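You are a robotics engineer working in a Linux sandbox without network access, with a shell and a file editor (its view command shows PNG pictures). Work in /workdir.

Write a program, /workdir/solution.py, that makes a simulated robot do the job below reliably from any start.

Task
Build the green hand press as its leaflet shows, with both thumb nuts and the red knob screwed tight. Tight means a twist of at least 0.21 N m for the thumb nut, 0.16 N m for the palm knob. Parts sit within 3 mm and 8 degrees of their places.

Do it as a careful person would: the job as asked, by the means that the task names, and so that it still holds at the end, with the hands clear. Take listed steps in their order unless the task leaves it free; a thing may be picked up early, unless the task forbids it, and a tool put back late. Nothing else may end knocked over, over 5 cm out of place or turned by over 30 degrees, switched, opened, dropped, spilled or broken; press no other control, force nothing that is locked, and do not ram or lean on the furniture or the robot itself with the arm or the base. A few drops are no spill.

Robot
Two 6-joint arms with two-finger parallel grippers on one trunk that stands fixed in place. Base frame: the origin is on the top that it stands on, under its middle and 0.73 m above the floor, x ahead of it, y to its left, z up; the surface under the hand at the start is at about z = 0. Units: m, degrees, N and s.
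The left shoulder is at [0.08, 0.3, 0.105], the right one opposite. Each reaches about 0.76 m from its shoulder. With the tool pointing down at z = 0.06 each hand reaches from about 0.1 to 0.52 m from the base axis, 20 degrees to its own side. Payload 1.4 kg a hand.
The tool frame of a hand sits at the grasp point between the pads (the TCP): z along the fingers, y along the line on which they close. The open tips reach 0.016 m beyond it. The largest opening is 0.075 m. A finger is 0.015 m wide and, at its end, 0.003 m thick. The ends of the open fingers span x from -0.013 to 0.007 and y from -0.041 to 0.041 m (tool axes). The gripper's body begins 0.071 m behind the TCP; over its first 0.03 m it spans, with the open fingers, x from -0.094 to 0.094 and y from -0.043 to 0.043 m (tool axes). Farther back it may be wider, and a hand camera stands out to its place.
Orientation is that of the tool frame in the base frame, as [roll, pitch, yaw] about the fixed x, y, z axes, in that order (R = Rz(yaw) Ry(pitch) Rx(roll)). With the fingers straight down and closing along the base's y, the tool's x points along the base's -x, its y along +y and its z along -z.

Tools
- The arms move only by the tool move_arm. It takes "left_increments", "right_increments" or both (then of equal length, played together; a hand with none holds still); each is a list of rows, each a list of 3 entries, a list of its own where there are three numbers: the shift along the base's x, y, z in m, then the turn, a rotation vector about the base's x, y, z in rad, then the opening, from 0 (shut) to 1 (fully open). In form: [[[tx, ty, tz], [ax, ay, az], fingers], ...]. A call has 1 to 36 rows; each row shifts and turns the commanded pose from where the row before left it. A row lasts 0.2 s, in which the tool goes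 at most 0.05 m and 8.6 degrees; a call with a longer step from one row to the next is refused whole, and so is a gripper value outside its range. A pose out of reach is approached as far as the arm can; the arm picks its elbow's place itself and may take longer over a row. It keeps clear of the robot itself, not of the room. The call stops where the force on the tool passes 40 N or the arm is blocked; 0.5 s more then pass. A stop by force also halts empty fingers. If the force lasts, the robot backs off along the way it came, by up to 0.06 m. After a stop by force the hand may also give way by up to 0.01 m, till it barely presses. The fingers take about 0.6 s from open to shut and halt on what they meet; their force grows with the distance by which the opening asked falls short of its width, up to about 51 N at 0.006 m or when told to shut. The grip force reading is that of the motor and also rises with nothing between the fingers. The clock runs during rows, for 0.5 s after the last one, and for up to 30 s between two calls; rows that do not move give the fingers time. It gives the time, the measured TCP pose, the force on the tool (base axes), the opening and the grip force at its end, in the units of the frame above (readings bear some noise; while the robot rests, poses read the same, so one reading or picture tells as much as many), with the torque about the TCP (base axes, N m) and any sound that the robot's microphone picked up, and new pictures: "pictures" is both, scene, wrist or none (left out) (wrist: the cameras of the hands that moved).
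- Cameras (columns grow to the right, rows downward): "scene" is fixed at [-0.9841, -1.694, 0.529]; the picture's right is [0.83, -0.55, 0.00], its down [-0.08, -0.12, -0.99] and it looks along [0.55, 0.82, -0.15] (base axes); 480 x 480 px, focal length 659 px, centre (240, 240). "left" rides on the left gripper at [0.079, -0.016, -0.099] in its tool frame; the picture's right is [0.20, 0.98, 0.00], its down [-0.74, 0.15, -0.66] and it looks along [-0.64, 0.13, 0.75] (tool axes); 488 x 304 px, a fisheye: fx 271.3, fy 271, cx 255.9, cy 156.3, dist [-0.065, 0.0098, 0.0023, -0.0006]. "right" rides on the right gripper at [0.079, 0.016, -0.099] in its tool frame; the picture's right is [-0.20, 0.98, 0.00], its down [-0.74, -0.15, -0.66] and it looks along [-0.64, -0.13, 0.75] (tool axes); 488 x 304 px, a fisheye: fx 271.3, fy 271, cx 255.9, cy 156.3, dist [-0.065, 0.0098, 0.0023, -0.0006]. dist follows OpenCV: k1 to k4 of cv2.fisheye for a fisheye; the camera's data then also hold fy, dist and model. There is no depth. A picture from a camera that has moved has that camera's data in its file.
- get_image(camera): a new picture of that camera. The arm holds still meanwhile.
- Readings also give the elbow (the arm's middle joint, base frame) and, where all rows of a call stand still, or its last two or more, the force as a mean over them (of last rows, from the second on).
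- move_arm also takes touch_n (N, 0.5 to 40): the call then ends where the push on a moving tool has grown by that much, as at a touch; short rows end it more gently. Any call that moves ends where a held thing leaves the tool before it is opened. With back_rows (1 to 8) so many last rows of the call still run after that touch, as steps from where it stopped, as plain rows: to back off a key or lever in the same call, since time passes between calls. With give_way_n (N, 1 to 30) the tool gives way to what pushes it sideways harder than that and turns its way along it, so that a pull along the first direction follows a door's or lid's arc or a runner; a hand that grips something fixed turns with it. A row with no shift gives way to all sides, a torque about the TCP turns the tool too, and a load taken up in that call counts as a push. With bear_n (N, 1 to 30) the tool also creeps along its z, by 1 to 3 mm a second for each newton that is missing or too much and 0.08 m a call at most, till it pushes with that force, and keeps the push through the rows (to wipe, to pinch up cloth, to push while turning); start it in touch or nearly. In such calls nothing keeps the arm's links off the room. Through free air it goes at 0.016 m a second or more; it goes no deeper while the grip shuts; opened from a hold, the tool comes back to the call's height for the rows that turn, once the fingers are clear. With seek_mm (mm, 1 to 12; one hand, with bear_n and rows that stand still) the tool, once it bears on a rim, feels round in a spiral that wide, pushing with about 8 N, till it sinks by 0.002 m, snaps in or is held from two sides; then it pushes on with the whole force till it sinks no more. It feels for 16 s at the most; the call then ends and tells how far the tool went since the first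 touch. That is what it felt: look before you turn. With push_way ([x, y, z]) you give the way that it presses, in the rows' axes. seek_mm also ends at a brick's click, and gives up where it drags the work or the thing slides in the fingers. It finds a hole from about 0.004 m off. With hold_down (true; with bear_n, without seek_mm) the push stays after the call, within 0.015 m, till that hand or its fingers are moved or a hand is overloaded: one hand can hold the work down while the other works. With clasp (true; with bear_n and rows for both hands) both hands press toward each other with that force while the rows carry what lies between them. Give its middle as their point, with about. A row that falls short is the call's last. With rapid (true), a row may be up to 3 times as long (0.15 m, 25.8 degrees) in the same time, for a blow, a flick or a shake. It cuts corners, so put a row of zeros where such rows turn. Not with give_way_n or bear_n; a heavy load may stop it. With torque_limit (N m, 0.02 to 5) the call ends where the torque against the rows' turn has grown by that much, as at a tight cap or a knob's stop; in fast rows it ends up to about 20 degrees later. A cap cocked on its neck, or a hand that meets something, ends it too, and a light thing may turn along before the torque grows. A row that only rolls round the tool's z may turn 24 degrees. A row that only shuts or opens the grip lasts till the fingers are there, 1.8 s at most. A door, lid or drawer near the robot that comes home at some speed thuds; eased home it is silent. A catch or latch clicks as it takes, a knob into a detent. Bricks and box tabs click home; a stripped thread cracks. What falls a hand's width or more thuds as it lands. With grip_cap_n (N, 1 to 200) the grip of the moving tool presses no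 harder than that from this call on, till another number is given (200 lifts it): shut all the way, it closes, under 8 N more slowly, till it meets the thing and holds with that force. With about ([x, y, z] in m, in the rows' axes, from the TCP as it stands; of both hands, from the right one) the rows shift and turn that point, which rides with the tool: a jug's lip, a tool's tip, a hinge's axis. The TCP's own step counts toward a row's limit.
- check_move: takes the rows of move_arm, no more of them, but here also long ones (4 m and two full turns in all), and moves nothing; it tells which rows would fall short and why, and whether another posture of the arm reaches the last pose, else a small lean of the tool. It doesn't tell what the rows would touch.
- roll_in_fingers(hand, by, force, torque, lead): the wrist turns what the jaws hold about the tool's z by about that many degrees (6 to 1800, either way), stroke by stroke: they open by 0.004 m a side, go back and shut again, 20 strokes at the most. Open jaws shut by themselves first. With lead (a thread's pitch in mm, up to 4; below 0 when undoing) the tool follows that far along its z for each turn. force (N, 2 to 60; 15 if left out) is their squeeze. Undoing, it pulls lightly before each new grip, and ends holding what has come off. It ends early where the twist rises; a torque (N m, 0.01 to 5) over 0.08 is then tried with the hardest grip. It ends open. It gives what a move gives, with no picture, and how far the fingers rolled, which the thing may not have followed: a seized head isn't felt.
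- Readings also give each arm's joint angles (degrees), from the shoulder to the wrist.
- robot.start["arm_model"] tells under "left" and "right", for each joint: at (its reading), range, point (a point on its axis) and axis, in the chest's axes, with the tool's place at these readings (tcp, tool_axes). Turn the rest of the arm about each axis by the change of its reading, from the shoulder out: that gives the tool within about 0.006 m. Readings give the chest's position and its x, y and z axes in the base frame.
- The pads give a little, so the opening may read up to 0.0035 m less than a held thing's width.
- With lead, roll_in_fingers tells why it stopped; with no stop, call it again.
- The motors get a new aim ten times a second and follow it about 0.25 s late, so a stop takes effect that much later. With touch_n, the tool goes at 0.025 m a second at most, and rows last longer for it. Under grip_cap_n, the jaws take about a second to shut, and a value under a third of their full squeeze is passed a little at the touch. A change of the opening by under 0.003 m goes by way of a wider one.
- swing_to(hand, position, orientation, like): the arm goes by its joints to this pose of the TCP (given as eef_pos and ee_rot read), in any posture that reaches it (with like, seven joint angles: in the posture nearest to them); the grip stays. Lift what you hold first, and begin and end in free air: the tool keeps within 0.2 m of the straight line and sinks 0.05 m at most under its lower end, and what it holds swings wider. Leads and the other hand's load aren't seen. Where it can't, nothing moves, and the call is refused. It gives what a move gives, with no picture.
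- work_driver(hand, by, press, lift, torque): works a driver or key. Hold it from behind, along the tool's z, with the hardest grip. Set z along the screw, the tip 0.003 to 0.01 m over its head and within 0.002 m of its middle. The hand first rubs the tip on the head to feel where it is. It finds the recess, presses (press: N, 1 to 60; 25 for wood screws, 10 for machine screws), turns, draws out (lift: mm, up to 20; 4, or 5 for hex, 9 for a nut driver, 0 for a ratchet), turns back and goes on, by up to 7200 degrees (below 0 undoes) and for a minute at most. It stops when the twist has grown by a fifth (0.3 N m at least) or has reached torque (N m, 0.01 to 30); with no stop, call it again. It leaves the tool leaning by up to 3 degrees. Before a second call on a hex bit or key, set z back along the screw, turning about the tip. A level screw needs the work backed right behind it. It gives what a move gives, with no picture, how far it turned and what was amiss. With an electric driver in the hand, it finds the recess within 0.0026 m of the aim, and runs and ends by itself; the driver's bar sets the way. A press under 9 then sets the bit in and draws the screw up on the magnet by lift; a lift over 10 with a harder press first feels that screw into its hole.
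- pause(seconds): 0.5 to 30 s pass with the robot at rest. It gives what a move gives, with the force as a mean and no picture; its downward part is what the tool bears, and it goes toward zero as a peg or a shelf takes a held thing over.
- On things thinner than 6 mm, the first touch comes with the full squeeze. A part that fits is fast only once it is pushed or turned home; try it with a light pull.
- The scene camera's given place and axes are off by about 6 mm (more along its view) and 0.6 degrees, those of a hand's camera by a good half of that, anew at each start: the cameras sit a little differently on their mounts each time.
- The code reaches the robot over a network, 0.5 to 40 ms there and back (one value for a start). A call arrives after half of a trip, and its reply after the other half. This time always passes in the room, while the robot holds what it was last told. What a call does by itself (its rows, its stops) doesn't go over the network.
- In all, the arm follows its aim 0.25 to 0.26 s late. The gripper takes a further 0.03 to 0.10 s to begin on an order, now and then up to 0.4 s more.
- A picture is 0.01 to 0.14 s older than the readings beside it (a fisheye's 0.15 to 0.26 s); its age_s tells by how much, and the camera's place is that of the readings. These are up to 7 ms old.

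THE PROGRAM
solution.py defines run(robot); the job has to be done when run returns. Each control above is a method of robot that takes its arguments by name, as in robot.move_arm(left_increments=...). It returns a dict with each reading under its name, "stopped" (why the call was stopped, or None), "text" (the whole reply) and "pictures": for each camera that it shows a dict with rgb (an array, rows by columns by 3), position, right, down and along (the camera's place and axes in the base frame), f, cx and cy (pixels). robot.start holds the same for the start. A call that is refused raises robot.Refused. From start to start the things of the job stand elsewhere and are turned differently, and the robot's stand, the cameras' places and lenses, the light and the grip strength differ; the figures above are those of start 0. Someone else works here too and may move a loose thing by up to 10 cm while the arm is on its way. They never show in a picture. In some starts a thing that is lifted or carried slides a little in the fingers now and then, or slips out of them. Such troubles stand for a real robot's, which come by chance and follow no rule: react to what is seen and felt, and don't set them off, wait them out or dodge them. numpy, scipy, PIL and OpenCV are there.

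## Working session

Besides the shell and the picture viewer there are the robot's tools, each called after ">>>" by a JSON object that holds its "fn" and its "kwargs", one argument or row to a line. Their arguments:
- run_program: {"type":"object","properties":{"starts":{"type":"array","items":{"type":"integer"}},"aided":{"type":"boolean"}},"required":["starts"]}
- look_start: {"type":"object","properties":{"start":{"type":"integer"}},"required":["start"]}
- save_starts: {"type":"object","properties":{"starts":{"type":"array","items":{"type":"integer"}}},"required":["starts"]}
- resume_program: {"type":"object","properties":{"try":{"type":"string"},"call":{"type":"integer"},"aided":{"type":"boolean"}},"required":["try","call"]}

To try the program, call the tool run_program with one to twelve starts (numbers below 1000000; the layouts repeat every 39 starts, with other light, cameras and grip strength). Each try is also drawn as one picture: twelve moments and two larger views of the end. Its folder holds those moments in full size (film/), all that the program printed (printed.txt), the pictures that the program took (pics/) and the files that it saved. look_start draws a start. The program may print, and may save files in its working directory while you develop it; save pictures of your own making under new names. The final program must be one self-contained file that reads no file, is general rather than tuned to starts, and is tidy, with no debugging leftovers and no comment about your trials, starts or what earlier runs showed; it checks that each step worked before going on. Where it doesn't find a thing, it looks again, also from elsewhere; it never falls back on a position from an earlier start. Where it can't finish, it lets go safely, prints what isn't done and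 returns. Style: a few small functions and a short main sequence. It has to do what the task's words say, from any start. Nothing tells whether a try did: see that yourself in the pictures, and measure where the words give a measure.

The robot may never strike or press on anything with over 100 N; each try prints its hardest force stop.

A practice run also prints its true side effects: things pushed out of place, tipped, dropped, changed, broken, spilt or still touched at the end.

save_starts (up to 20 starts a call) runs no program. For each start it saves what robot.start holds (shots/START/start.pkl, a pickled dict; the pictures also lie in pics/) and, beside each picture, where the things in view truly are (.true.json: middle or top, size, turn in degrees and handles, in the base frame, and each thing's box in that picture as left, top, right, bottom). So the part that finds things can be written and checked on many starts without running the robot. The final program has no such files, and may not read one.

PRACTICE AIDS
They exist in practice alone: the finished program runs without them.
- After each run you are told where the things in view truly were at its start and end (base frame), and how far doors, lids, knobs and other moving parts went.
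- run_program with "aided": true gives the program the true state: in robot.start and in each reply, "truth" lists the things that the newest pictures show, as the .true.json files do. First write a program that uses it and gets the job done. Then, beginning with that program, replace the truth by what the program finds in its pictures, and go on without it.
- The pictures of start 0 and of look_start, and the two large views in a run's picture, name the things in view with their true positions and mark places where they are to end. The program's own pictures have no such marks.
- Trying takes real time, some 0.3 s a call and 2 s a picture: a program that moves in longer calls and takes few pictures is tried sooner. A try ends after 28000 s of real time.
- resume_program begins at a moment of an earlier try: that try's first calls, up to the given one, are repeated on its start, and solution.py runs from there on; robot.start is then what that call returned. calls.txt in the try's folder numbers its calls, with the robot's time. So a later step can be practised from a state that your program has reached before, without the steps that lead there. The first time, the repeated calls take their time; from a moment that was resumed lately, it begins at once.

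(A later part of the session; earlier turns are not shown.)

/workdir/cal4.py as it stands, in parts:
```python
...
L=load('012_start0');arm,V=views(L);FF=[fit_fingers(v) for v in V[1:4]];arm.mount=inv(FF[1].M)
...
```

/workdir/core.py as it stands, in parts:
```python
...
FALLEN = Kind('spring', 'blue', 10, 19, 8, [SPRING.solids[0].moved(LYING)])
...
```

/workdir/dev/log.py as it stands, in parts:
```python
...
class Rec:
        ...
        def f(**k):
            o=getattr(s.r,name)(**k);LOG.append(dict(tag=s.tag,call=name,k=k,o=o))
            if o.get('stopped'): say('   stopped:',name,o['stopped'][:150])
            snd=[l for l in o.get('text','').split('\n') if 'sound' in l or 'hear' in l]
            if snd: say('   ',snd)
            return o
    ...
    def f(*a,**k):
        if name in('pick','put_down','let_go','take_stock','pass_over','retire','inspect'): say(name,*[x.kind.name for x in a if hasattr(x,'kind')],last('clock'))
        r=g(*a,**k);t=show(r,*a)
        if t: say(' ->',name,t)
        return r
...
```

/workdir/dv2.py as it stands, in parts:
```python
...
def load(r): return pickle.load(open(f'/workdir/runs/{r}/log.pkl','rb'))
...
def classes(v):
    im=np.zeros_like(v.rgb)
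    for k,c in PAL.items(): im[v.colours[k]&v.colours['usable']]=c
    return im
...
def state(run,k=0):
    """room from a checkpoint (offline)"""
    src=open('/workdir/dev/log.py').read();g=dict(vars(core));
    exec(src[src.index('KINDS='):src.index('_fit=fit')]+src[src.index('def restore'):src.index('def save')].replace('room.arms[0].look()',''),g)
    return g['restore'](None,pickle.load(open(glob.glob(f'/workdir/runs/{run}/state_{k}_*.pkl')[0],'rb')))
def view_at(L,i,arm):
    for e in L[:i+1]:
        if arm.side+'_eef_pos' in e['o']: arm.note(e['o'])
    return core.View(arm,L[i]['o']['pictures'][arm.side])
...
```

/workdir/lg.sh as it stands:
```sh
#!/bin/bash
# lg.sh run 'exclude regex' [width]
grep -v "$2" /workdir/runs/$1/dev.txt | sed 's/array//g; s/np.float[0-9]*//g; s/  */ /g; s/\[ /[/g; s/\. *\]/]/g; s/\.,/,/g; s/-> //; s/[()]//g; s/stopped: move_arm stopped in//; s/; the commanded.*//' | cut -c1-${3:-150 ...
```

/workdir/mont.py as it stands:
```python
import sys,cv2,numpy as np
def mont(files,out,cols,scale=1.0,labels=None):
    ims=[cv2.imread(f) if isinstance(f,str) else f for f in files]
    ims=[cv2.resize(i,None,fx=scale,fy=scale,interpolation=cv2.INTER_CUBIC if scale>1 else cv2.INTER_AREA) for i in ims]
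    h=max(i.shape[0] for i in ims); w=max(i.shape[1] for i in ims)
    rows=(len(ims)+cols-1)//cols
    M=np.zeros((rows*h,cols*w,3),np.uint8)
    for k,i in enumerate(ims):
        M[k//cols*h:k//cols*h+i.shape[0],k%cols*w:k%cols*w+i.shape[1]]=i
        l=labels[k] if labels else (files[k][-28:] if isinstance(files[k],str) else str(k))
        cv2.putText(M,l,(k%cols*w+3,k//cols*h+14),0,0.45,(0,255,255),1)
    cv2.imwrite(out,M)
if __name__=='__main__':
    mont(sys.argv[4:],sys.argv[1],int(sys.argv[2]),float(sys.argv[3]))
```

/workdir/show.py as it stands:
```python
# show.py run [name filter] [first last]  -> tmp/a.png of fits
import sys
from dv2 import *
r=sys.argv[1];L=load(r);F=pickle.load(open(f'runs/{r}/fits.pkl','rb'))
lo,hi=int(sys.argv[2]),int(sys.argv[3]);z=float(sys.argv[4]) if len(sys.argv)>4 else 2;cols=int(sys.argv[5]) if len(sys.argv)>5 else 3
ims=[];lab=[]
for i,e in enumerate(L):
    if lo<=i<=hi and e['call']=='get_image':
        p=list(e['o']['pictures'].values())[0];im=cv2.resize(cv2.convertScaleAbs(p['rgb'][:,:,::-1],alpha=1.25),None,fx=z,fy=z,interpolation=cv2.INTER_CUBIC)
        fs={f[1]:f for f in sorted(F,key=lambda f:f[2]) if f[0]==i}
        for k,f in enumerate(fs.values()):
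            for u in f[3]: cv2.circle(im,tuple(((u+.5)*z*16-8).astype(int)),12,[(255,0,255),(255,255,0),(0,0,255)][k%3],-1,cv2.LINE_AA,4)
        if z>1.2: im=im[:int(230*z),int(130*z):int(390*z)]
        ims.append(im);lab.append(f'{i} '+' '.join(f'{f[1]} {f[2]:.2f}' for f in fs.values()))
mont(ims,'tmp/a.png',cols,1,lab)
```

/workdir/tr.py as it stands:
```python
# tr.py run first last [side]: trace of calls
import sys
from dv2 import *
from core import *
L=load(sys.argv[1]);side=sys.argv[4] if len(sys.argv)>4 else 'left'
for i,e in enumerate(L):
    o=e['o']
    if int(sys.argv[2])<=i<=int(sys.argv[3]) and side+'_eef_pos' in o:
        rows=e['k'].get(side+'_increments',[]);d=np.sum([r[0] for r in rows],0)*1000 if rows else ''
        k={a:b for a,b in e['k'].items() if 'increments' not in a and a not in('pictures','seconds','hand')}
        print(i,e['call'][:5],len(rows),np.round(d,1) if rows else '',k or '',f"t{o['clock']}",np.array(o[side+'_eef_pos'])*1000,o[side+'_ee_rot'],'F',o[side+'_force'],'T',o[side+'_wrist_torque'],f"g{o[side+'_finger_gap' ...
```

>>> {"fn": "run_program", "kwargs": {
  "starts": [18,20,13,5],
  "aided": true
}}

```text
start 18: the program ran to its end; ended at 1014 s after 455 calls; force stops 0; side effects: none; picture: runs/030_start18/film.png
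truly, at the start (base frame, m): brass die middle [0.254, 0.162, 0.008], turned 124.0 degrees; press ram middle [0.435, 0.324, 0.045], turned 162.0 degrees; press bridge middle [0.422, 0.161, 0.006], turned -101.0 degrees; return spring middle [0.348, 0.487, 0.025], turned 133.0 degrees; stop collar middle [0.483, 0.211, 0.006], turned -28.0 degrees; return spring middle [0.167, 0.261, 0.025], turned -52.0 degrees; stop collar middle [0.33, 0.364, 0.006], turned 45.0 degrees; thumb nut middle [0.164, -0.027, 0.007], turned -117.0 degrees; thumb nut middle [0.244, 0.284, 0.007], turned 153.0 degrees; palm knob middle [0.262, 0.376, 0.015], turned 55.0 degrees; separator drum middle [0.455, -0.254, 0.031], turned -86.0 degrees; orange rotor middle [0.273, -0.262, 0.013], turned -70.0 degrees; rotor nut middle [0.243, -0.357, 0.007], turned 90.0 degrees; catch cup middle [0.468, -0.482, 0.028], turned 90.0 degrees; hand press leaflet middle [0.63, 0.19, 0.133], turned -91.0 degrees; gate rest middle [0.238, -0.452, 0.007], turned 0.0 degrees
truly, at the end (base frame, m): brass die middle [0.348, 0.188, 0.026], turned 90.0 degrees; press ram middle [0.435, 0.324, 0.045], turned 162.0 degrees; press bridge middle [0.422, 0.161, 0.006], turned -101.0 degrees; return spring middle [0.348, 0.487, 0.025], turned 133.0 degrees; stop collar middle [0.483, 0.211, 0.006], turned -28.0 degrees; return spring middle [0.348, 0.133, 0.043], turned -29.0 degrees; stop collar middle [0.33, 0.364, 0.006], turned 45.0 degrees; thumb nut middle [0.244, 0.284, 0.007], turned 153.0 degrees; palm knob middle [0.262, 0.376, 0.015], turned 55.0 degrees; orange rotor middle [0.273, -0.262, 0.013], turned -70.0 degrees; rotor nut middle [0.243, -0.357, 0.007], turned 90.0 degrees; gate rest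 middle [0.238, -0.452, 0.007], turned 0.0 degrees; separator drum middle [0.455, -0.254, 0.031], turned -86.0 degrees; catch cup middle [0.468, -0.482, 0.028], turned 90.0 degrees; feed hopper middle [0.398, -0.587, 0.023], turned 90.0 degrees; hand press leaflet middle [0.63, 0.19, 0.133], turned -91.0 degrees
[180] no spring was found
[229] the spring is not where it was seen
[263] the spring is not where it was seen
[305] the spring is not where it was seen
[348] the spring is not where it was seen
[386] the spring is not where it was seen
[420] the spring is not where it was seen
[455] the spring is not where it was seen
Traceback (most recent call last):
  File "solution.py", line 1474, in run
    do_step(left,LEAFLET[i]);checkpoint(room,i+1)
    ~~~~~~~^^^^^^^^^^^^^^^^^
  File "solution.py", line 1366, in do_step
    raise Trouble(f'the {step.kind.name} could not be fitted')
<run_path>.Trouble: the spring could not be fitted
[455] built 2 cpu 175.720052343

start 20: the program ran to its end; ended at 1018 s after 511 calls; force stops 0; side effects: none; picture: runs/030_start20/film.png
truly, at the start (base frame, m): brass die middle [0.149, 0.213, 0.008], turned -91.0 degrees; press ram middle [0.238, 0.331, 0.045], turned 105.0 degrees; press bridge middle [0.431, -0.168, 0.006], turned 23.0 degrees; return spring middle [0.318, 0.008, 0.025], turned 15.0 degrees; stop collar middle [0.363, 0.149, 0.006], turned 37.0 degrees; return spring middle [0.23, 0.228, 0.025], turned -140.0 degrees; stop collar middle [0.211, 0.092, 0.006], turned 137.0 degrees; thumb nut middle [0.437, 0.195, 0.007], turned -93.0 degrees; thumb nut middle [0.327, 0.239, 0.007], turned 113.0 degrees; palm knob middle [0.219, 0.149, 0.015], turned 4.0 degrees; separator drum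 middle [0.405, -0.304, 0.031], turned -86.0 degrees; orange rotor middle [0.223, -0.312, 0.013], turned -70.0 degrees; hand press leaflet middle [0.582, 0.138, 0.133], turned -90.0 degrees; spring separator leaflet middle [0.582, -0.472, 0.133], turned -90.0 degrees; catch cup middle [0.418, -0.532, 0.028], turned 90.0 degrees; rotor nut middle [0.193, -0.407, 0.007], turned 90.0 degrees
truly, at the end (base frame, m): brass die middle [0.298, 0.138, 0.026], turned -90.0 degrees; press ram middle [0.238, 0.331, 0.045], turned 105.0 degrees; press bridge middle [0.431, -0.168, 0.006], turned 23.0 degrees; return spring middle [0.264, -0.027, 0.009], turned -138.0 degrees; stop collar middle [0.363, 0.149, 0.006], turned 37.0 degrees; return spring middle [0.299, 0.083, 0.043], turned -151.0 degrees; stop collar middle [0.211, 0.092, 0.006], turned 137.0 degrees; thumb nut middle [0.437, 0.195, 0.007], turned -93.0 degrees; thumb nut middle [0.327, 0.239, 0.007], turned 113.0 degrees; palm knob middle [0.219, 0.149, 0.015], turned 4.0 degrees; orange rotor middle [0.223, -0.312, 0.013], turned -70.0 degrees; separator drum middle [0.405, -0.304, 0.031], turned -86.0 degrees; rotor nut middle [0.193, -0.407, 0.007], turned 90.0 degrees; gate rest middle [0.188, -0.502, 0.007], turned 0.0 degrees; catch cup middle [0.418, -0.532, 0.028], turned 90.0 degrees; hand press leaflet middle [0.582, 0.138, 0.133], turned -90.0 degrees
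[226] the spring did not go home
[231] the spring slipped out of the fingers
[289] no spring was found
[346] no spring was found
[406] no spring was found
[448] the fingers did not close on the spring
[475] the spring is not where it was seen
[511] the fingers did not close on the spring
Traceback (most recent call last):
  File "solution.py", line 1474, in run
    do_step(left,LEAFLET[i]);checkpoint(room,i+1)
    ~~~~~~~^^^^^^^^^^^^^^^^^
  File "solution.py", line 1366, in do_step
    raise Trouble(f'the {step.kind.name} could not be fitted')
<run_path>.Trouble: the spring could not be fitted
[511] built 2 cpu 188.000979824

start 13: the program ran to its end; ended at 2369 s after 1300 calls; force stops 7, the hardest at 42 N; side effects: none; picture: runs/030_start13/film.png
truly, at the start (base frame, m): brass die middle [0.227, 0.219, 0.008], turned 70.0 degrees; press ram middle [0.394, 0.379, 0.045], turned -20.0 degrees; press bridge middle [0.194, -0.033, 0.006], turned 81.0 degrees; return spring middle [0.411, 0.264, 0.025], turned -117.0 degrees; stop collar middle [0.424, 0.116, 0.006], turned 179.0 degrees; return spring middle [0.371, 0.307, 0.025], turned 7.0 degrees; stop collar middle [0.321, 0.246, 0.006], turned 13.0 degrees; thumb nut middle [0.396, 0.028, 0.007], turned 119.0 degrees; thumb nut middle [0.5, -0.147, 0.007], turned -102.0 degrees; palm knob middle [0.315, 0.031, 0.015], turned -10.0 degrees; separator drum middle [0.455, -0.304, 0.031], turned -86.0 degrees; orange rotor middle [0.273, -0.312, 0.013], turned -70.0 degrees; rotor nut middle [0.243, -0.407, 0.007], turned 90.0 degrees; catch cup middle [0.468, -0.532, 0.028], turned 90.0 degrees; gate rest middle [0.238, -0.502, 0.007], turned 0.0 degrees; spring separator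 leaflet middle [0.632, -0.472, 0.133], turned -90.0 degrees
truly, at the end (base frame, m): brass die middle [0.348, 0.138, 0.026], turned 90.0 degrees; press ram middle [0.348, 0.138, 0.103], turned -90.0 degrees; press bridge middle [0.347, 0.138, 0.102], turned 90.0 degrees; return spring middle [0.348, 0.083, 0.043], turned -121.0 degrees; stop collar middle [0.348, 0.084, 0.088], turned 99.0 degrees; thumb nut middle [0.348, 0.193, 0.114], turned 174.0 degrees; thumb nut middle [0.348, 0.083, 0.114], turned -113.0 degrees; palm knob middle [0.348, 0.138, 0.15], turned 25.0 degrees; orange rotor middle [0.273, -0.312, 0.013], turned -70.0 degrees; rotor nut middle [0.243, -0.407, 0.007], turned 90.0 degrees; separator drum middle [0.455, -0.304, 0.031], turned -86.0 degrees; gate rest middle [0.238, -0.502, 0.007], turned 0.0 degrees; catch cup middle [0.468, -0.532, 0.028], turned 90.0 degrees; feed hopper middle [0.398, -0.637, 0.023], turned 90.0 degrees; spring separator leaflet middle [0.632, -0.472, 0.133], turned -90.0 degrees; hand press leaflet middle [0.629, 0.104, 0.133], turned -91.0 degrees
[275] the collar slipped out of the fingers
[367] the collar is not where it was seen
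[394] the collar is not where it was seen
[427] the collar is not where it was seen
[468] the collar is not where it was seen
[503] the collar is not where it was seen
[532] the collar is not where it was seen
[761] the hand did not get down to the thumb nut
[847] the thumb nut is not where it was seen
[924] the hand did not get down to the thumb nut
[938] the hand did not get down to the thumb nut
[950] the hand did not get down to the thumb nut
[965] the hand did not get down to the thumb nut
[977] the hand did not get down to the thumb nut
[993] the hand did not get down to the thumb nut
[1300] built 10 cpu 275.337276331

start 5: the program ran to its end; ended at 809 s after 426 calls; force stops 0; side effects: none; picture: runs/030_start5/film.png
truly, at the start (base frame, m): brass die middle [0.267, -0.069, 0.008], turned -153.0 degrees; press ram middle [0.531, 0.391, 0.045], turned -180.0 degrees; press bridge middle [0.185, 0.184, 0.006], turned -173.0 degrees; return spring middle [0.36, 0.413, 0.025], turned 36.0 degrees; stop collar middle [0.436, 0.017, 0.006], turned -60.0 degrees; return spring middle [0.3, 0.355, 0.025], turned -60.0 degrees; stop collar middle [0.375, 0.233, 0.006], turned -48.0 degrees; thumb nut middle [0.37, -0.206, 0.007], turned 92.0 degrees; thumb nut middle [0.414, 0.081, 0.007], turned 23.0 degrees; palm knob middle [0.276, 0.296, 0.015], turned 47.0 degrees; separator drum middle [0.455, -0.304, 0.031], turned -86.0 degrees; orange rotor middle [0.273, -0.312, 0.013], turned -70.0 degrees; rotor nut middle [0.243, -0.407, 0.007], turned 90.0 degrees; catch cup middle [0.468, -0.532, 0.028], turned 90.0 degrees; hand press leaflet middle [0.608, 0.112, 0.133], turned -85.0 degrees; spring separator leaflet middle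 [0.632, -0.472, 0.133], turned -90.0 degrees
truly, at the end (base frame, m): brass die middle [0.348, 0.138, 0.026], turned 90.0 degrees; press ram middle [0.531, 0.391, 0.045], turned -180.0 degrees; press bridge middle [0.185, 0.184, 0.006], turned -173.0 degrees; return spring middle [0.348, 0.193, 0.043], turned 112.0 degrees; stop collar middle [0.436, 0.017, 0.006], turned -60.0 degrees; return spring middle [0.348, 0.082, 0.043], turned -5.0 degrees; thumb nut middle [0.37, -0.206, 0.007], turned 92.0 degrees; thumb nut middle [0.414, 0.081, 0.007], turned 23.0 degrees; palm knob middle [0.276, 0.296, 0.015], turned 47.0 degrees; orange rotor middle [0.273, -0.312, 0.013], turned -70.0 degrees; rotor nut middle [0.243, -0.407, 0.007], turned 90.0 degrees; separator drum middle [0.455, -0.304, 0.031], turned -86.0 degrees; hand press leaflet middle [0.608, 0.112, 0.133], turned -85.0 degrees; gate rest middle [0.238, -0.502, 0.007], turned 0.0 degrees; catch cup middle [0.468, -0.532, 0.028], turned 90.0 degrees; feed hopper middle [0.398, -0.637, 0.023], turned 90.0 degrees
[183] the ram is not where it was seen
[207] the ram is not where it was seen
[238] the ram is not where it was seen
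[266] the ram is not where it was seen
[329] the base could not be measured
[372] the ram is not where it was seen
[400] the ram is not where it was seen
[426] the ram is not where it was seen
Traceback (most recent call last):
  File "solution.py", line 1474, in run
    do_step(left,LEAFLET[i]);checkpoint(room,i+1)
    ~~~~~~~^^^^^^^^^^^^^^^^^
  File "solution.py", line 1366, in do_step
    raise Trouble(f'the {step.kind.name} could not be fitted')
<run_path>.Trouble: the ram could not be fitted
[426] built 3 cpu 118.854839697
```

```bash
cd /workdir
for s in 18 5; do echo == $s; ./lg.sh 030_start$s 'settle\|lower\|sight\|next_as\|fit base\|^ *\[\[\|^ \[' 200 | awk -F'[][]' '$2>=165 && $2<=266' | head -40; done
```

```text
== 18
[165] fit spring q0.83 n55 moved [-0.11 -0.03 -0.16 -0. 0. 0]
[165] fit spring q0.82 n55 moved [-0.32 -0.04 0.12 -0.08 0.48 -0]
[168] fit spring q0.80 n55 moved [-0.05 0.02 -0.05 -0. 0. 0]
[168] fit spring q0.77 n55 moved [-0.18 0.03 0.49 -0.08 0.59 -0]
[172] fit spring q0.78 n55 moved [-0. -0.01 -0.05 -0. 0. 0]
[172] fit spring q0.76 n55 moved [-0.23 -0.03 0.25 -0.1 0.49 -0]
[172] pass_gate spring 96
[175] fit spring q0.69 n23 moved [0.21 -0.01 -0.22 0. 0. -0]
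[175] fit spring q0.69 n23 moved [-0.13 -0.02 0.02 0.04 0.52 0]
[175] let_go 336.4
[179] fit spring q0.72 n27 moved [0.22 -0.21 1.39 0. 0.18 0]
[179] on_press spring [347.97 132.14 20.14] true [348, 133, 43], -29.0, 0 t340.4
[180] PRINT no spring was found
[180] take_stock spring 341.7
[180] retire 341.7
[186] fit spring q0.11 n19 moved [0.12 -0.04 0.06 0.01 0.02 0]
[186] on_press spring False true [348, 133, 43], -29.0, 0 t353.0
[189] fit spring q0.10 n16 moved [-0.19 -0.44 0.45 0.1 -0.04 -0]
[189] on_press spring False true [348, 133, 43], -29.0, 0 t361.4
[225] find_parts wall 502.5 ram[435. 325] bridge[422.5 160] knob[262.5 380] collar[485. 210] collar[332.5 365] thumb nut[165. -30] thumb nut[247.5 285] spring[350. 490]
[226] choose_grip spring [350. 490] merit 0.7 pitch 55 at [-1.52 -8.63 39.92] q [14.51 -4.26 127.12 25.71 48.93 48.86] direct False
[226] inspect spring 453.7
[229] PRINT the spring is not where it was seen
[229] take_stock spring 463.7
[229] retire 463.7
[234] fit spring q0.23 n28 moved [-0.39 0.39 -0.77 -0.11 -0.12 0]
[234] on_press spring False true [348, 133, 43], -29.0, 0 t476.7
[238] fit spring q0.16 n21 moved [-0.05 0. -0.44 -0. -0.01 -0]
[238] on_press spring False true [348, 133, 43], -29.0, 0 t486.0
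[259] find_parts wall 502.5 ram[435. 322.5] bridge[425. 162.5] knob[262.5 380] collar[482.5 212.5] collar[330. 365] thumb nut[247.5 285] thumb nut[165. -30] spring[347.5 487.5]
[260] choose_grip spring [347.5 487.5] merit 0.7 pitch 55 at [-1.52 -8.63 39.92] q [14.13 -4.86 127.62 26.19 49.12 49.35] direct False
[260] inspect spring 541.4
[263] PRINT the spring is not where it was seen
[263] take_stock spring 548.9
[263] retire 548.9
== 5
[168] fit spring q0.79 n53 moved [0.26 0.05 0.33 -0. -0. -0]
[168] fit spring q0.77 n53 moved [0.29 0.01 0.32 -0.06 -0.1 0]
[172] fit spring q0.80 n53 moved [0. 0.03 0.03 -0. 0. -0]
[172] fit spring q0.75 n53 moved [0.06 0.03 0.25 -0.09 0.14 -0]
[172] pass_gate spring 96
[175] fit spring q0.64 n35 moved [-0.14 -0.05 -0.65 0. 0. -0]
[175] fit spring q0.84 n35 moved [-0.47 -0.08 0.48 0.09 1.27 0]
[175] let_go 275.7
[179] fit spring q0.73 n32 moved [0.52 0.43 1.73 0.02 0.18 0]
[179] on_press spring [347.1 193.02 20.41] true [348, 193, 43], 112.0, 0 t279.7
[180] choose_grip ram [530. 392.5] merit 12.0 pitch 40 at [-3.6 -6.23 42.75] q [2.92 29.02 69.45 56.52 32.21 45.66] direct True
[183] PRINT the ram is not where it was seen
[183] take_stock ram 285.0
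[183] retire 285.0
[188] fit ram q0.32 n155 moved [0.83 -0.83 1.08 0.12 0.11 0.01]
[188] on_press ram False true [531, 391, 45], -180.0, 0 t294.7
[191] fit ram q0.46 n131 moved [0.26 -1.43 7.51 0.01 0.08 0]
[191] on_press ram False true [531, 391, 45], -180.0, 0 t302.0
[203] find_parts wall 447.5 ram[532.5 390] bridge[187.5 185] knob[277.5 297.5] collar[375. 235] collar[435. 15] thumb nut[370. -207.5] thumb nut[415. 80]
[204] choose_grip ram [532.5 390] merit 12.0 pitch 40 at [-3.6 -6.23 42.75] q [2.57 29.7 68.38 57.11 32.35 46.04] direct True
[207] PRINT the ram is not where it was seen
[207] take_stock ram 329.2
[207] retire 329.2
[212] fit ram q0.27 n237 moved [-0.7 -0.24 1.45 -0.07 -0.16 0.1 ]
[212] on_press ram False true [531, 391, 45], -180.0, 0 t339.6
[216] fit ram q0.28 n174 moved [-0.15 -1.86 0.34 0.04 -0.05 -0.08]
[216] on_press ram False true [531, 391, 45], -180.0, 0 t349.6
[234] find_parts wall 447.5 ram[530. 392.5] bridge[187.5 182.5] knob[277.5 295] collar[435. 17.5] collar[375. 232.5] thumb nut[370. -210] thumb nut[415. 77.5]
[235] choose_grip ram [530. 392.5] merit 12.0 pitch 40 at [-3.6 -6.23 42.75] q [2.92 29.02 69.45 56.52 32.21 45.66] direct True
[238] PRINT the ram is not where it was seen
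[238] take_stock ram 401.7
[238] retire 401.7
[243] fit ram q0.31 n247 moved [-1.23 1.85 -1.54 -0.24 -0.38 0.22]
[243] on_press ram False true [531, 391, 45], -180.0, 0 t410.2
[247] fit ram q0.44 n151 moved [1.22 0.44 -7.34 -0.09 0.16 -0.1 ]
[247] on_press ram False true [531, 391, 45], -180.0, 0 t418.1
[261] find_parts wall 447.5 ram[527.5 390] bridge[185. 182.5] knob[277.5 295] collar[377.5 235] collar[437.5 15] thumb nut[370. -212.5] thumb nut[415. 82.5]
[262] choose_grip ram [527.5 390] merit 12.0 pitch 40 at [-6.95 -1.86 42.75] q [8.94 17.12 88.56 34.21 6.44 4.38] direct True
[266] PRINT the ram is not where it was seen
[266] take_stock ram 460.0
```

```bash
cd /workdir && export OMP_NUM_THREADS=1 && ./lg.sh 030_start13 'xxx' 160 | grep 'PRINT\|choose_grip collar\|choose_grip thumb\|inspect' | head -40; cat > cv1.py <<'EOF'
# cv1.py run:call ... -> picture + classes
import sys
from dv2 import *
from core import *
ims=[];lab=[]
for a in sys.argv[1:]:
    r,i=a.split(':');L=load(r);i=int(i);i=max(k for k in range(i+1) if L[k]['call']=='get_image')
    ks=[f.split('_')[-2:] for f in glob.glob(f'runs/{r}/state_*')];k=max(int(k) for k,n in ks if int(n[:-4])<=i)
    room=state(r,k);arm=room.arms[0 if 'left' in L[i]['o']['pictures'] else 1];v=view_at(L,i,arm)
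    ims+=[np.vstack([v.rgb[:,:,::-1],classes(v)])];lab.append(a)
mont(ims,'tmp/a.png',min(4,len(ims)),1,lab)
EOF
python3 cv1.py 030_start18:229 030_start18:263 030_start5:183 030_start5:266 030_start13:367 030_start13:394 030_start13:847 030_start20:448
```

```text
[256] choose_grip collar [322.5 247.5] merit 6.2 pitch 0 at [-0.5 -0.87 18] q [-3.29 2.07 117.33 57.75 0.04 63.31] direct True
[256] choose_grip collar [422.5 117.5] merit 6.2 pitch 0 at [-0.77 -0.64 18] q [-22.15 32.29 77.32 67.05 0.04 62.17] direct True
[275] PRINT the collar slipped out of the fingers
[317] choose_grip collar [422.5 117.5] merit 6.2 pitch 0 at [-0.77 -0.64 18] q [-22.15 32.29 77.32 67.05 0.04 62.17] direct True
[317] choose_grip collar [290. 67.5] merit 7.1 pitch 45 at [-7.66 1.35 18.28] q [-60.41 -9.48 134.73 18.91 33.41 40.56] direct False
[363] choose_grip collar [290. 67.5] merit 7.1 pitch 45 at [-7.66 1.35 18.28] q [-60.41 -9.48 134.73 18.91 33.41 40.56] direct False
[367] PRINT the collar is not where it was seen
[391] choose_grip collar [290. 67.5] merit 7.1 pitch 45 at [-7.66 1.35 18.28] q [-60.41 -9.48 134.73 18.91 33.41 40.56] direct False
[394] PRINT the collar is not where it was seen
[422] choose_grip collar [287.5 65] merit 9.1 pitch 45 at [-7.66 1.35 18.28] q [-61.19 -9.17 134.41 19.36 33.83 41.35] direct False
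[427] PRINT the collar is not where it was seen
[463] choose_grip collar [290. 67.5] merit 7.1 pitch 45 at [-7.66 1.35 18.28] q [-60.41 -9.48 134.73 18.91 33.41 40.56] direct False
[468] PRINT the collar is not where it was seen
[499] choose_grip collar [292.5 70] merit 4.7 pitch 40 at [-7.08 1.25 18.75] q [-57.26 -7.63 130.93 23.72 28.53 39.69] direct False
[503] PRINT the collar is not where it was seen
[529] choose_grip collar [287.5 67.5] merit 7.1 pitch 45 at [-7.66 1.35 18.28] q [-60.91 -9.71 134.87 19.29 33.68 41.06] direct False
[532] PRINT the collar is not where it was seen
[558] choose_grip collar [290. 70] merit 3.5 pitch 0 at [0.94 0.34 18] q [-54.41 8.59 110.08 58.3 0.28 -105.56] direct True
[690] choose_grip thumb nut [500. -150] merit 12.0 pitch 40 at [-4.62 5.51 18.75] q [-46.1 56.36 40.54 38.72 -2.37 -2.97] direct False
[690] choose_grip thumb nut [92.5 392.5] merit -14.2 pitch -35 at [4.92 0. 18] q [30.88 -2.94 138.68 73.37 17.48 -26.07] direct False
[711] choose_grip thumb nut [92.5 392.5] merit -14.2 pitch -35 at [4.92 0. 18] q [30.88 -2.94 138.68 73.37 17.48 -26.07] direct False
[711] choose_grip thumb nut [175. -20] merit 6.7 pitch 0 at [1. -0. 18.5] q [-72.26 24.81 88.28 63.74 0.15 2.28] direct True
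[761] PRINT the hand did not get down to the thumb nut
[842] choose_grip thumb nut [92.5 392.5] merit -14.2 pitch -35 at [4.92 0. 18] q [30.88 -2.94 138.68 73.37 17.48 -26.07] direct False
[842] inspect thumb nut 1526.5
[847] PRINT the thumb nut is not where it was seen
[874] choose_grip thumb nut [395. 25] merit 6.7 pitch 0 at [0.17 0.98 18.5 ] q [-45.39 41.2 62.21 73.15 0.26 -54.58] direct True
[924] PRINT the hand did not get down to the thumb nut
[938] PRINT the hand did not get down to the thumb nut
[950] PRINT the hand did not get down to the thumb nut
[965] PRINT the hand did not get down to the thumb nut
[977] PRINT the hand did not get down to the thumb nut
[993] PRINT the hand did not get down to the thumb nut
[1300] PRINT built 10 cpu 275.337276331
```

View /workdir/tmp/a.png

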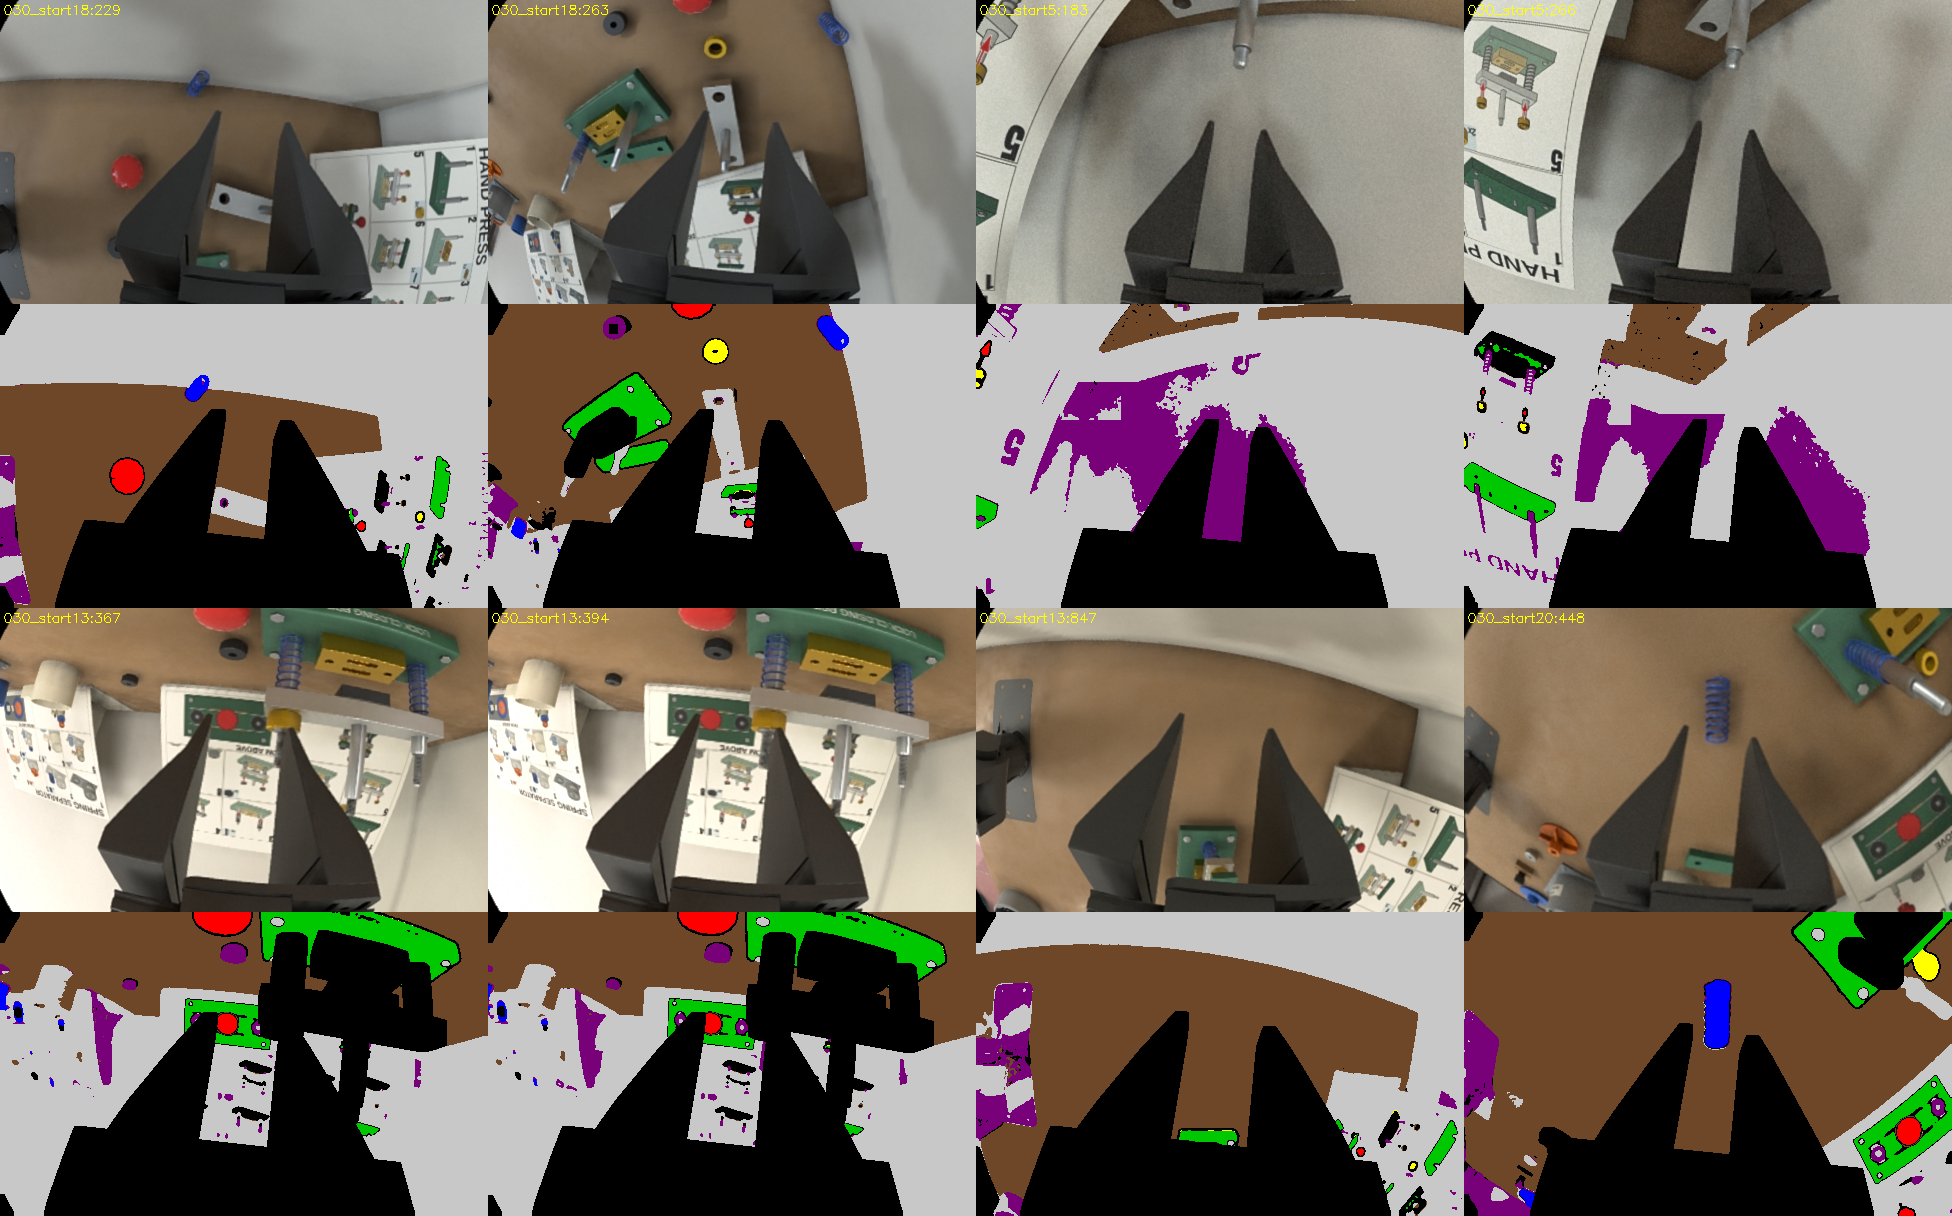

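```bash
cd /workdir && export OMP_NUM_THREADS=1 && ./lg.sh 030_start20 'fit base\|next_as' 190 | awk -F'[][]' '$2>=196 && $2<=234' | grep -v 'fit spring'; echo; ./lg.sh 030_start13 'fit base\|next_as' 190 | awk -F'[][]' '($2>=745 && $2<=765) || ($2>=915 && $2<=940)|| ($2>=990 && $2<=1012)' | grep -v 'fit thumb'
```

```text
[197] sight [-14.27 1.42 124.95 2.97 7.74 -0.05] F [-0.7 0.6 -1.5] true [306, 198, 157], 96.0, 4 t331.5 in hand [-14.05 0.34 48.48 -179.74 -10.38 0] gap 17.6
[200] settle 3 left [-0.66 -0.04 -0.68] [-1.79 -5.37 0.94] F [-0.4 0.2 1.1]
[202] sight [0.07 -1.15 122.69 4.45 3.91 -0.05] F [-0.1 -0.3 0.6] true [295, 195, 156], 98.0, 4 t342.6 in hand [-14.23 0.49 48.71 -179.74 -10.38 0] gap 17.6
[203] lower to 117 short -1.3 [0.92 -0.32 115.72 3.16 2.64 -0.13] F [-1.5 -0.6 -0.4] true [296, 193, 149], 98.0, 4 t345.3
[204] lower to 113 short -0.2 [0.2 -0.62 112.76 2.66 2.05 0.06] F [-0.4 -0.6 0.1] true [297, 193, 146], 98.0, 4 t346.9
[206] sight [0.48 0.22 113.23 2.37 2.15 0] F [-0.7 0.7 -0.9] true [297, 193, 146], 98.0, 4 t347.9 in hand [-13.86 0.78 48.51 -179.74 -10.38 0] gap 17.6
[206] pass_gate spring 121
[209] settle 3 left [0.24 0.51 0.14] [-0.25 -0.02 0.22] F [-1.4 0.2 0.2]
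[211] sight [-0.77 1.29 98.53 -0. -0.05 -0.04] F [-0.6 -0.3 -0.6] true [299, 192, 132], 99.0, 5 t356.5 in hand [-14.42 0.81 48.98 -179.74 -10.38 0] gap 17.6
[214] settle 3 left [0.54 0.19 0.16] [-0.05 -0.09 -0.02] F [-0.8 -0.8 1.3]
[216] sight [-1.68 -0.42 98.8 -0.01 -0.07 -0.04] F [-0.4 -0.2 -0.5] true [299, 194, 132], 99.0, 5 t367.2 in hand [-14.9 0.8 49.44 -179.74 -10.38 0] gap 17.6
[217] settle 1 left [0.14 0.59 -0.23] [-0.08 0.14 0.06] F [-0.7 -0.9 -0.4]
[219] sight [-0.17 -0.41 98.33 -0. -0.12 -0.05] F [0.6 -0.6 0.7] true [298, 193, 132], 99.0, 5 t371.8 in hand [-15.18 0.86 49.74 -179.74 -10.38 0] gap 17.6
[220] lower to 92 short -0.0 [0.56 -0.71 91.99 -0.19 -0.32 -0.1 ] F [0.4 -0.2 0.6] true [297, 193, 126], 99.0, 6 t373.6
[221] lower to 88 short 0.6 [0.51 -0.93 88.59 -0.19 -0.32 -0.1 ] F [0.6 1.2 0.9] true [297, 193, 122], 99.0, 6 t375.0
[223] sight [0.26 -1.13 88.03 -0.23 -0.27 -0.07] F [0.3 -0.1 -0.2] true [297, 193, 122], 99.0, 6 t376.0 in hand [-15.41 0.87 50.03 -179.74 -10.38 0] gap 17.6
[223] pass_gate spring 96
[224]  row 4 left hand: the force on the tool changed by as much as was asked
[224] lower to 15.399999999999999 short 71.4 [2.72 -0.23 86.84 0.09 -0.81 -0.04] F [-0.8 0.1 -0.9] true [297, 193, 121], 101.0, 1 t378.0
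[226] sight [0.54 -1.01 85.74 0.04 -0.72 -0.09] F [-0.9 1. -1.2] true [297, 193, 121], 101.0, 1 t379.1 in hand [-16.61 0.79 50.64 -179.74 -10.38 0] gap 17.3
[226] PRINT the spring did not go home
[226] take_stock spring 379.1
[226] retire 379.1
[228] put_down 384.4
[230]  row 29 left hand: the held thing left the tool
[230] ['heard: thud']
[231] PRINT the spring slipped out of the fingers
[231] take_stock spring 393.8
[231] retire 393.8

[745] settle 2 left [-0.78 -0.07 -0.7 ] [0.26 0.38 -0.09] F [1.3 -0.4 0.5]
[747] sight [-0.34 -0.81 121.43 -0.2 -0.1 0.01] F [1.8 -0.7 0.5] true [347, 83, 129], -90.0, 4 t1336.1 in hand [-0.53 0.2 18.03 -179.96 3.25 0] gap 26.5
[748] lower to 117 short 1.5 [0.17 -0.11 118.48 -0.3 -0.1 -0.09] F [1.4 -0.8 0.3] true [348, 83, 125], -90.0, 4 t1338.2
[749] lower to 113 short 2.0 [0.2 -0.49 114.95 -0.4 -0. -0.08] F [3.5 -1.2 5.8] true [348, 83, 122], -89.0, 0 t1339.5
[751] sight [1.08 -1.03 115.22 -0.65 -3.77 0.02] F [2.6 -1.5 5] true [348, 83, 122], -88.0, 0 t1340.6 in hand [0.68 0.18 17.25 -179.89 7.34 0.01] gap 26.5
[751] pass_gate thumb nut 121
[751] let_go 1340.6
[753] longest_stroke pitch 0 [-31.39 16.63 83.22 77. 0.03 91.07] 210
[757] on_press thumb nut [348.59 83.09 109.44] true [348, 83, 122], -88.0, 0 t1351.1
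[761]  row 13 left hand: the force on the tool passed its limit at 42 N the readings are from after the stop
[761] settle 4 left [-8.04 2.27 13.64] [-0.88 1.26 -0.6 ] F [-1.8 3.2 16.9]
[761] PRINT the hand did not get down to the thumb nut
[761] take_stock thumb nut 1362.4
[761] retire 1362.4
[915] sight [0.98 -0.41 115.94 -0.26 -3.88 0.06] F [0.8 0.3 2.4] true [348, 193, 122], -164.0, 0 t1663.5 in hand [1.93 0.08 19.34 -179.97 3.92 0] gap 26.8
[915] pass_gate thumb nut 121
[915] let_go 1663.5
[917] longest_stroke pitch 0 [-12.95 4.22 98.07 74.73 0.03 92.63] 210
[921] on_press thumb nut [348.53 193.66 109.11] true [348, 193, 122], -164.0, 0 t1673.6
[924]  row 13 left hand: the force on the tool passed its limit at 41 N the readings are from after the stop
[924] settle 3 left [-9.15 -0.66 13.59] [-1.09 0.25 -0.61] F [-1.4 3.2 17.5]
[924] PRINT the hand did not get down to the thumb nut
[924] take_stock thumb nut 1682.0
[924] retire 1682.0
[930] on_press thumb nut [347.77 193.93 108.9 ] true [348, 193, 122], -165.0, 0 t1695.1
[930] longest_stroke pitch 0 [-12.95 4.22 98.07 74.73 0.03 92.63] 210
[936] on_press thumb nut [347.82 193.28 108.78] true [348, 193, 122], -165.0, 0 t1707.0
[938]  row 13 left hand: the force on the tool passed its limit at 41 N the readings are from after the stop
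[938] settle 2 left [-8.09 2.13 13.96] [-0.44 0.12 -0.35] F [-1.3 3.8 17.2]
[938] PRINT the hand did not get down to the thumb nut
[938] take_stock thumb nut 1712.1
[938] retire 1712.1
[990] on_press thumb nut [347.83 193.28 108.64] true [348, 193, 122], 180.0, 0 t1834.3
[993]  row 12 left hand: the force on the tool passed its limit at 42 N the readings are from after the stop
[993] settle 3 left [-9.32 2.47 14.32] [0.18 0.49 -0.67] F [-2.4 3.1 17.6]
[993] PRINT the hand did not get down to the thumb nut
[993] take_stock thumb nut 1842.3
[993] retire 1842.3
[999] on_press thumb nut [348.14 193.13 107.27] true [348, 193, 122], 179.0, 0 t1857.2
[999] longest_stroke pitch 0 [-12.95 4.22 98.07 74.73 0.03 92.63] 210
[1005] on_press thumb nut [347.84 193.24 109.2 ] true [348, 193, 122], 179.0, 0 t1870.2
[1009] settle 4 left [0.73 0.22 -0.16] [0.01 0.03 -0.06] F [1.5 0. 0.3]
[1012] take_hold 22: [1.32 -0.7 -0.85 -0.04] F [1.6 -0.5 1.1] T [0.03, -0.03, -0.03] g 27.0/18.0
```

```bash
cd /workdir && export OMP_NUM_THREADS=1 && python3 tr.py 030_start13 755 762; python3 tr.py 030_start13 1005 1010; python3 tr.py 030_start20 221 231;  ./lg.sh 030_start20 'fit base\|next_as\|settle' 190 | awk -F'[][]' '$2>=168 && $2<=226' | grep 'spring' | head -40; python3 show.py 030_start20 178 226 2 5
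```

```text
755 move_ 19 [ 0.3 -0.1  5.8]  t1350.1 [346.7  73.8 173.1] [-176.8, 0.4, -120.9] F [1.4, -0.9, 1.6] T [0.02, 0.0, -0.03] g40.3/0.1 
756 pause 0   t1351.1 [346.8  73.7 173.1] [-176.8, 0.4, -120.6] F [1.9, -1.0, 0.6] T [0.0, -0.04, 0.0] g40.3/0.0 
758 move_ 3 [  1.    0.1 -35.4]  t1353.1 [339.1  76.5 146.3] [-177.8, -0.4, -120.5] F [-1.4, 2.1, 13.7] T [-0.03, -0.24, 0.03] g40.0/0.0 
759 move_ 13 [-0.  0. -5.]  t1356.2 [338.7  76.4 144.9] [-177.1, -0.7, -120.6] F [-2.1, 5.6, 22.6] T [-0.02, -0.37, 0.05] g40.0/0.1 
760 move_ 13 [  7.1  -1.9 -10.9]  t1359.4 [338.6  77.2 138.8] [-178.2, -1.4, -120.9] F [-3.0, 8.1, 32.5] T [-0.08, -0.51, 0.03] g39.8/0.1 
761 move_ 13 [ 7.2 -2.6 -5.3]  t1362.4 [338.8  76.8 146.2] [-177.4, -1.7, -121.0] F [-1.8, 3.2, 16.9] T [-0.08, -0.27, 0.1] g40.3/0.0 stopped in row 13 (left hand): the force on the tool passed 
762 move_ 0   t1363.3 [338.6  76.8 146.2] [-177.4, -1.7, -121.0] F [-0.6, 2.7, 15.7] T [-0.05, -0.26, 0.05] g40.3/0.0 
1006 move_ 2 [ -0.7   0.2 -35.7]  t1872.0 [346.9 188.  129.7] [-178.5, 0.1, -100.5] F [0.8, -0.9, 0.7] T [0.03, -0.03, -0.04] g39.8/0.1 
1007 move_ 13 [-0.  0. -5.]  t1875.2 [345.9 189.3 127.2] [-178.2, -0.1, -100.2] F [0.9, 0.3, 0.3] T [-0.02, 0.0, 0.04] g39.8/0.0 
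1008 move_ 13 [ 1.9 -0.5  4.5]  t1878.3 [347.4 187.6 130.4] [-177.1, -0.4, -100.7] F [1.7, -0.3, 0.8] T [0.0, 0.03, -0.01] g39.8/0.2 
1009 move_ 13 [0.4 0.7 1.1]  t1881.5 [348.8 189.  132. ] [-176.9, -0.4, -100.4] F [1.5, 0.0, 0.3] T [0.0, 0.0, 0.0] g39.8/0.0 
1010 move_ 2 [0. 0. 0.]  t1882.4 [348.8 189.  132. ] [-176.9, -0.4, -100.4] F [0.3, -1.3, 0.9] T [-0.03, 0.01, 0.0] g39.8/0.0 
221 move_ 4 [-0. -0. -4.]  t375.0 [291.6 189.9 140.7] [-179.5, -13.2, -148.4] F [0.6, 1.2, 0.9] T [0.01, 0.01, 0.01] g17.6/57.0 
222 pause 0   t376.0 [291.7 189.8 140.5] [-179.5, -13.2, -148.4] F [0.3, -0.1, -0.2] T [0.03, 0.0, 0.01] g17.6/57.2 
224 move_ 20 [ -0.8  -0.3 -72.3] {'touch_n': 15} t378.0 [290.2 188.5 139.4] [-179.2, -13.7, -148.4] F [-0.8, 0.1, -0.9] T [-0.01, -0.01, -0.01] g17.3/57.1 stopped in row 4 (left hand): the force on the tool changed 
225 pause 0   t379.1 [290.3 188.8 139.3] [-179.3, -13.6, -148.4] F [-0.9, 1.0, -1.2] T [-0.03, 0.0, -0.01] g17.3/56.8 
227 move_ 0   t380.3 [290.4 188.8 139.3] [-179.3, -13.6, -148.4] F [-1.0, 0.5, -1.1] T [-0.05, 0.01, 0.01] g17.3/56.7 
228 move_ 18 [-0.7  0.6 47.8] {'touch_n': 15} t384.4 [292.  191.8 184.3] [-172.6, -7.2, -148.6] F [-0.1, 0.1, -1.1] T [0.03, -0.01, -0.02] g17.6/57.3 
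229 move_ 3 [-0.8  3.4  2. ]  t386.1 [288.7 191.9 189.2] [-172.4, -2.5, -151.4] F [0.9, -0.5, -0.1] T [-0.02, -0.01, 0.05] g17.6/57.4 
230 move_ 29 [ -85.5 -206.8   12. ]  t392.7 [202.5 -10.8 199.5] [168.0, 2.1, 49.5] F [-0.1, -0.1, -0.1] T [0.03, 0.0, -0.04] g0.0/39.5 stopped in row 29 (left hand): the held thing left the tool;
231 move_ 2 [0. 0. 0.]  t393.8 [202.5 -10.9 199.5] [168.0, 2.1, 49.6] F [-0.8, 0.5, -1.3] T [0.02, 0.0, 0.0] g31.0/0.0 
[171] fit spring q0.53 n55 moved [-0.18 -0.02 -0.32 0. 0. -0]
[171] fit spring q0.62 n54 moved [0.14 0.16 1.45 -0.18 1.53 -0]
[171] fit spring q0.25 n40 moved [-0.04 -0.02 1.09 0.02 0.59 0]
[171] fit spring q0.42 n54 moved [2.62 0.11 -3.55 -0.17 -8.17 0.01]
[171] fit spring q0.50 n38 moved [-0.34 -0.06 0.9 0.05 1.27 0]
[171] fit spring q0.53 n45 moved [-0.25 -0.22 0.1 0.14 0.03 0]
[171] fit spring q0.63 n62 moved [-0.06 0.18 -1. -0.13 -0.96 0]
[171] fit spring q0.36 n68 moved [-1.16 0.09 -4.69 -0.02 -3.31 0]
[171] fit spring q0.68 n51 moved [-4.37 0.12 -1.48 -0.2 3.18 -0.01]
[171] fit spring q0.48 n71 moved [-1.44 0.21 0.78 -0.1 1.2 -0]
[171] pass_gate spring 96
[174] fit spring q0.35 n39 moved [0.22 -0.05 -0.12 -0. 0. -0]
[174] fit spring q0.58 n30 moved [-4.47 -0.05 1.28 0.01 5.03 0]
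[174] fit spring q0.00 n0 moved [0. -0. -0. -0. 0. 0]
[174] fit spring q0.88 n21 moved [-1.26 0.03 1.35 -0.08 5.47 -0]
[174] fit spring q0.00 n0 moved [0. -0. -0. -0. 0. 0]
[174] fit spring q0.00 n0 moved [0. 0. -0. -0. 0. 0]
[174] fit spring q0.43 n38 moved [-3.83 0.15 -2.53 -0.17 2.45 -0]
[174] fit spring q0.26 n64 moved [2.3 -0.2 -1.34 0.17 -4.69 -0.01]
[174] fit spring q0.32 n37 moved [-1.04 -0.06 0.6 0.09 -0.39 -0]
[174] fit spring q0.23 n55 moved [-0.14 -0.1 -0.37 0.1 -0.77 -0]
[178] fit spring q0.58 n18 moved [0.34 -0.59 2.11 0.08 0.12 0]
[178] on_press spring [300.02 82.01 19.63] true [299, 83, 43], -151.0, 0 t304.0
[179] choose_grip spring [317.5 7.5] merit 8.5 pitch -5 at [-0.08 0.1 45.05] q [-48.17 41.74 55. 87.6 -1.77 -2.22] direct True
[182] fit spring q0.47 n73 moved [1.98 -1.77 -1.62 -0.05 0.01 -0]
[183] pick spring 313.5
[185] fit spring q0.38 n75 moved [2.1 -0.98 -0.85 -0.03 -0.01 -0]
[197] fit spring q0.39 n58 moved [-0.59 0.13 -0.61 -0. -0. -0]
[197] fit spring q0.55 n57 moved [-4.92 0.02 -3.55 0.23 2.33 0]
[197] fit spring q0.42 n51 moved [-0.39 -0.06 -1.28 0.01 -0.71 -0]
[197] fit spring q0.50 n53 moved [-2.55 0.03 0.44 -0. 3.67 -0]
[197] fit spring q0.55 n52 moved [1.31 -0.34 -1.14 0.26 -0.62 -0]
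[197] fit spring q0.44 n58 moved [-0.52 0.25 -3.22 0.01 -2.92 -0]
[197] fit spring q0.37 n61 moved [-0.76 0.01 0.83 -0.05 1.03 -0]
[197] fit spring q0.32 n67 moved [-0.79 0.06 0.32 -0.08 0.81 -0]
[197] fit spring q0.37 n65 moved [0.46 -0.08 -0.47 0.11 -1.07 -0]
[197] fit spring q0.37 n68 moved [-1.15 0.05 -0.87 -0.14 -0.16 0]
[202] fit spring q0.60 n50 moved [-0.13 -0.15 -0.26 0. 0. 0]
[202] fit spring q0.58 n50 moved [-0.52 -0.16 -0.54 0.05 0.26 0]
[202] fit spring q0.43 n49 moved [0.57 0.33 -1.64 -0.32 -0.56 0]
```

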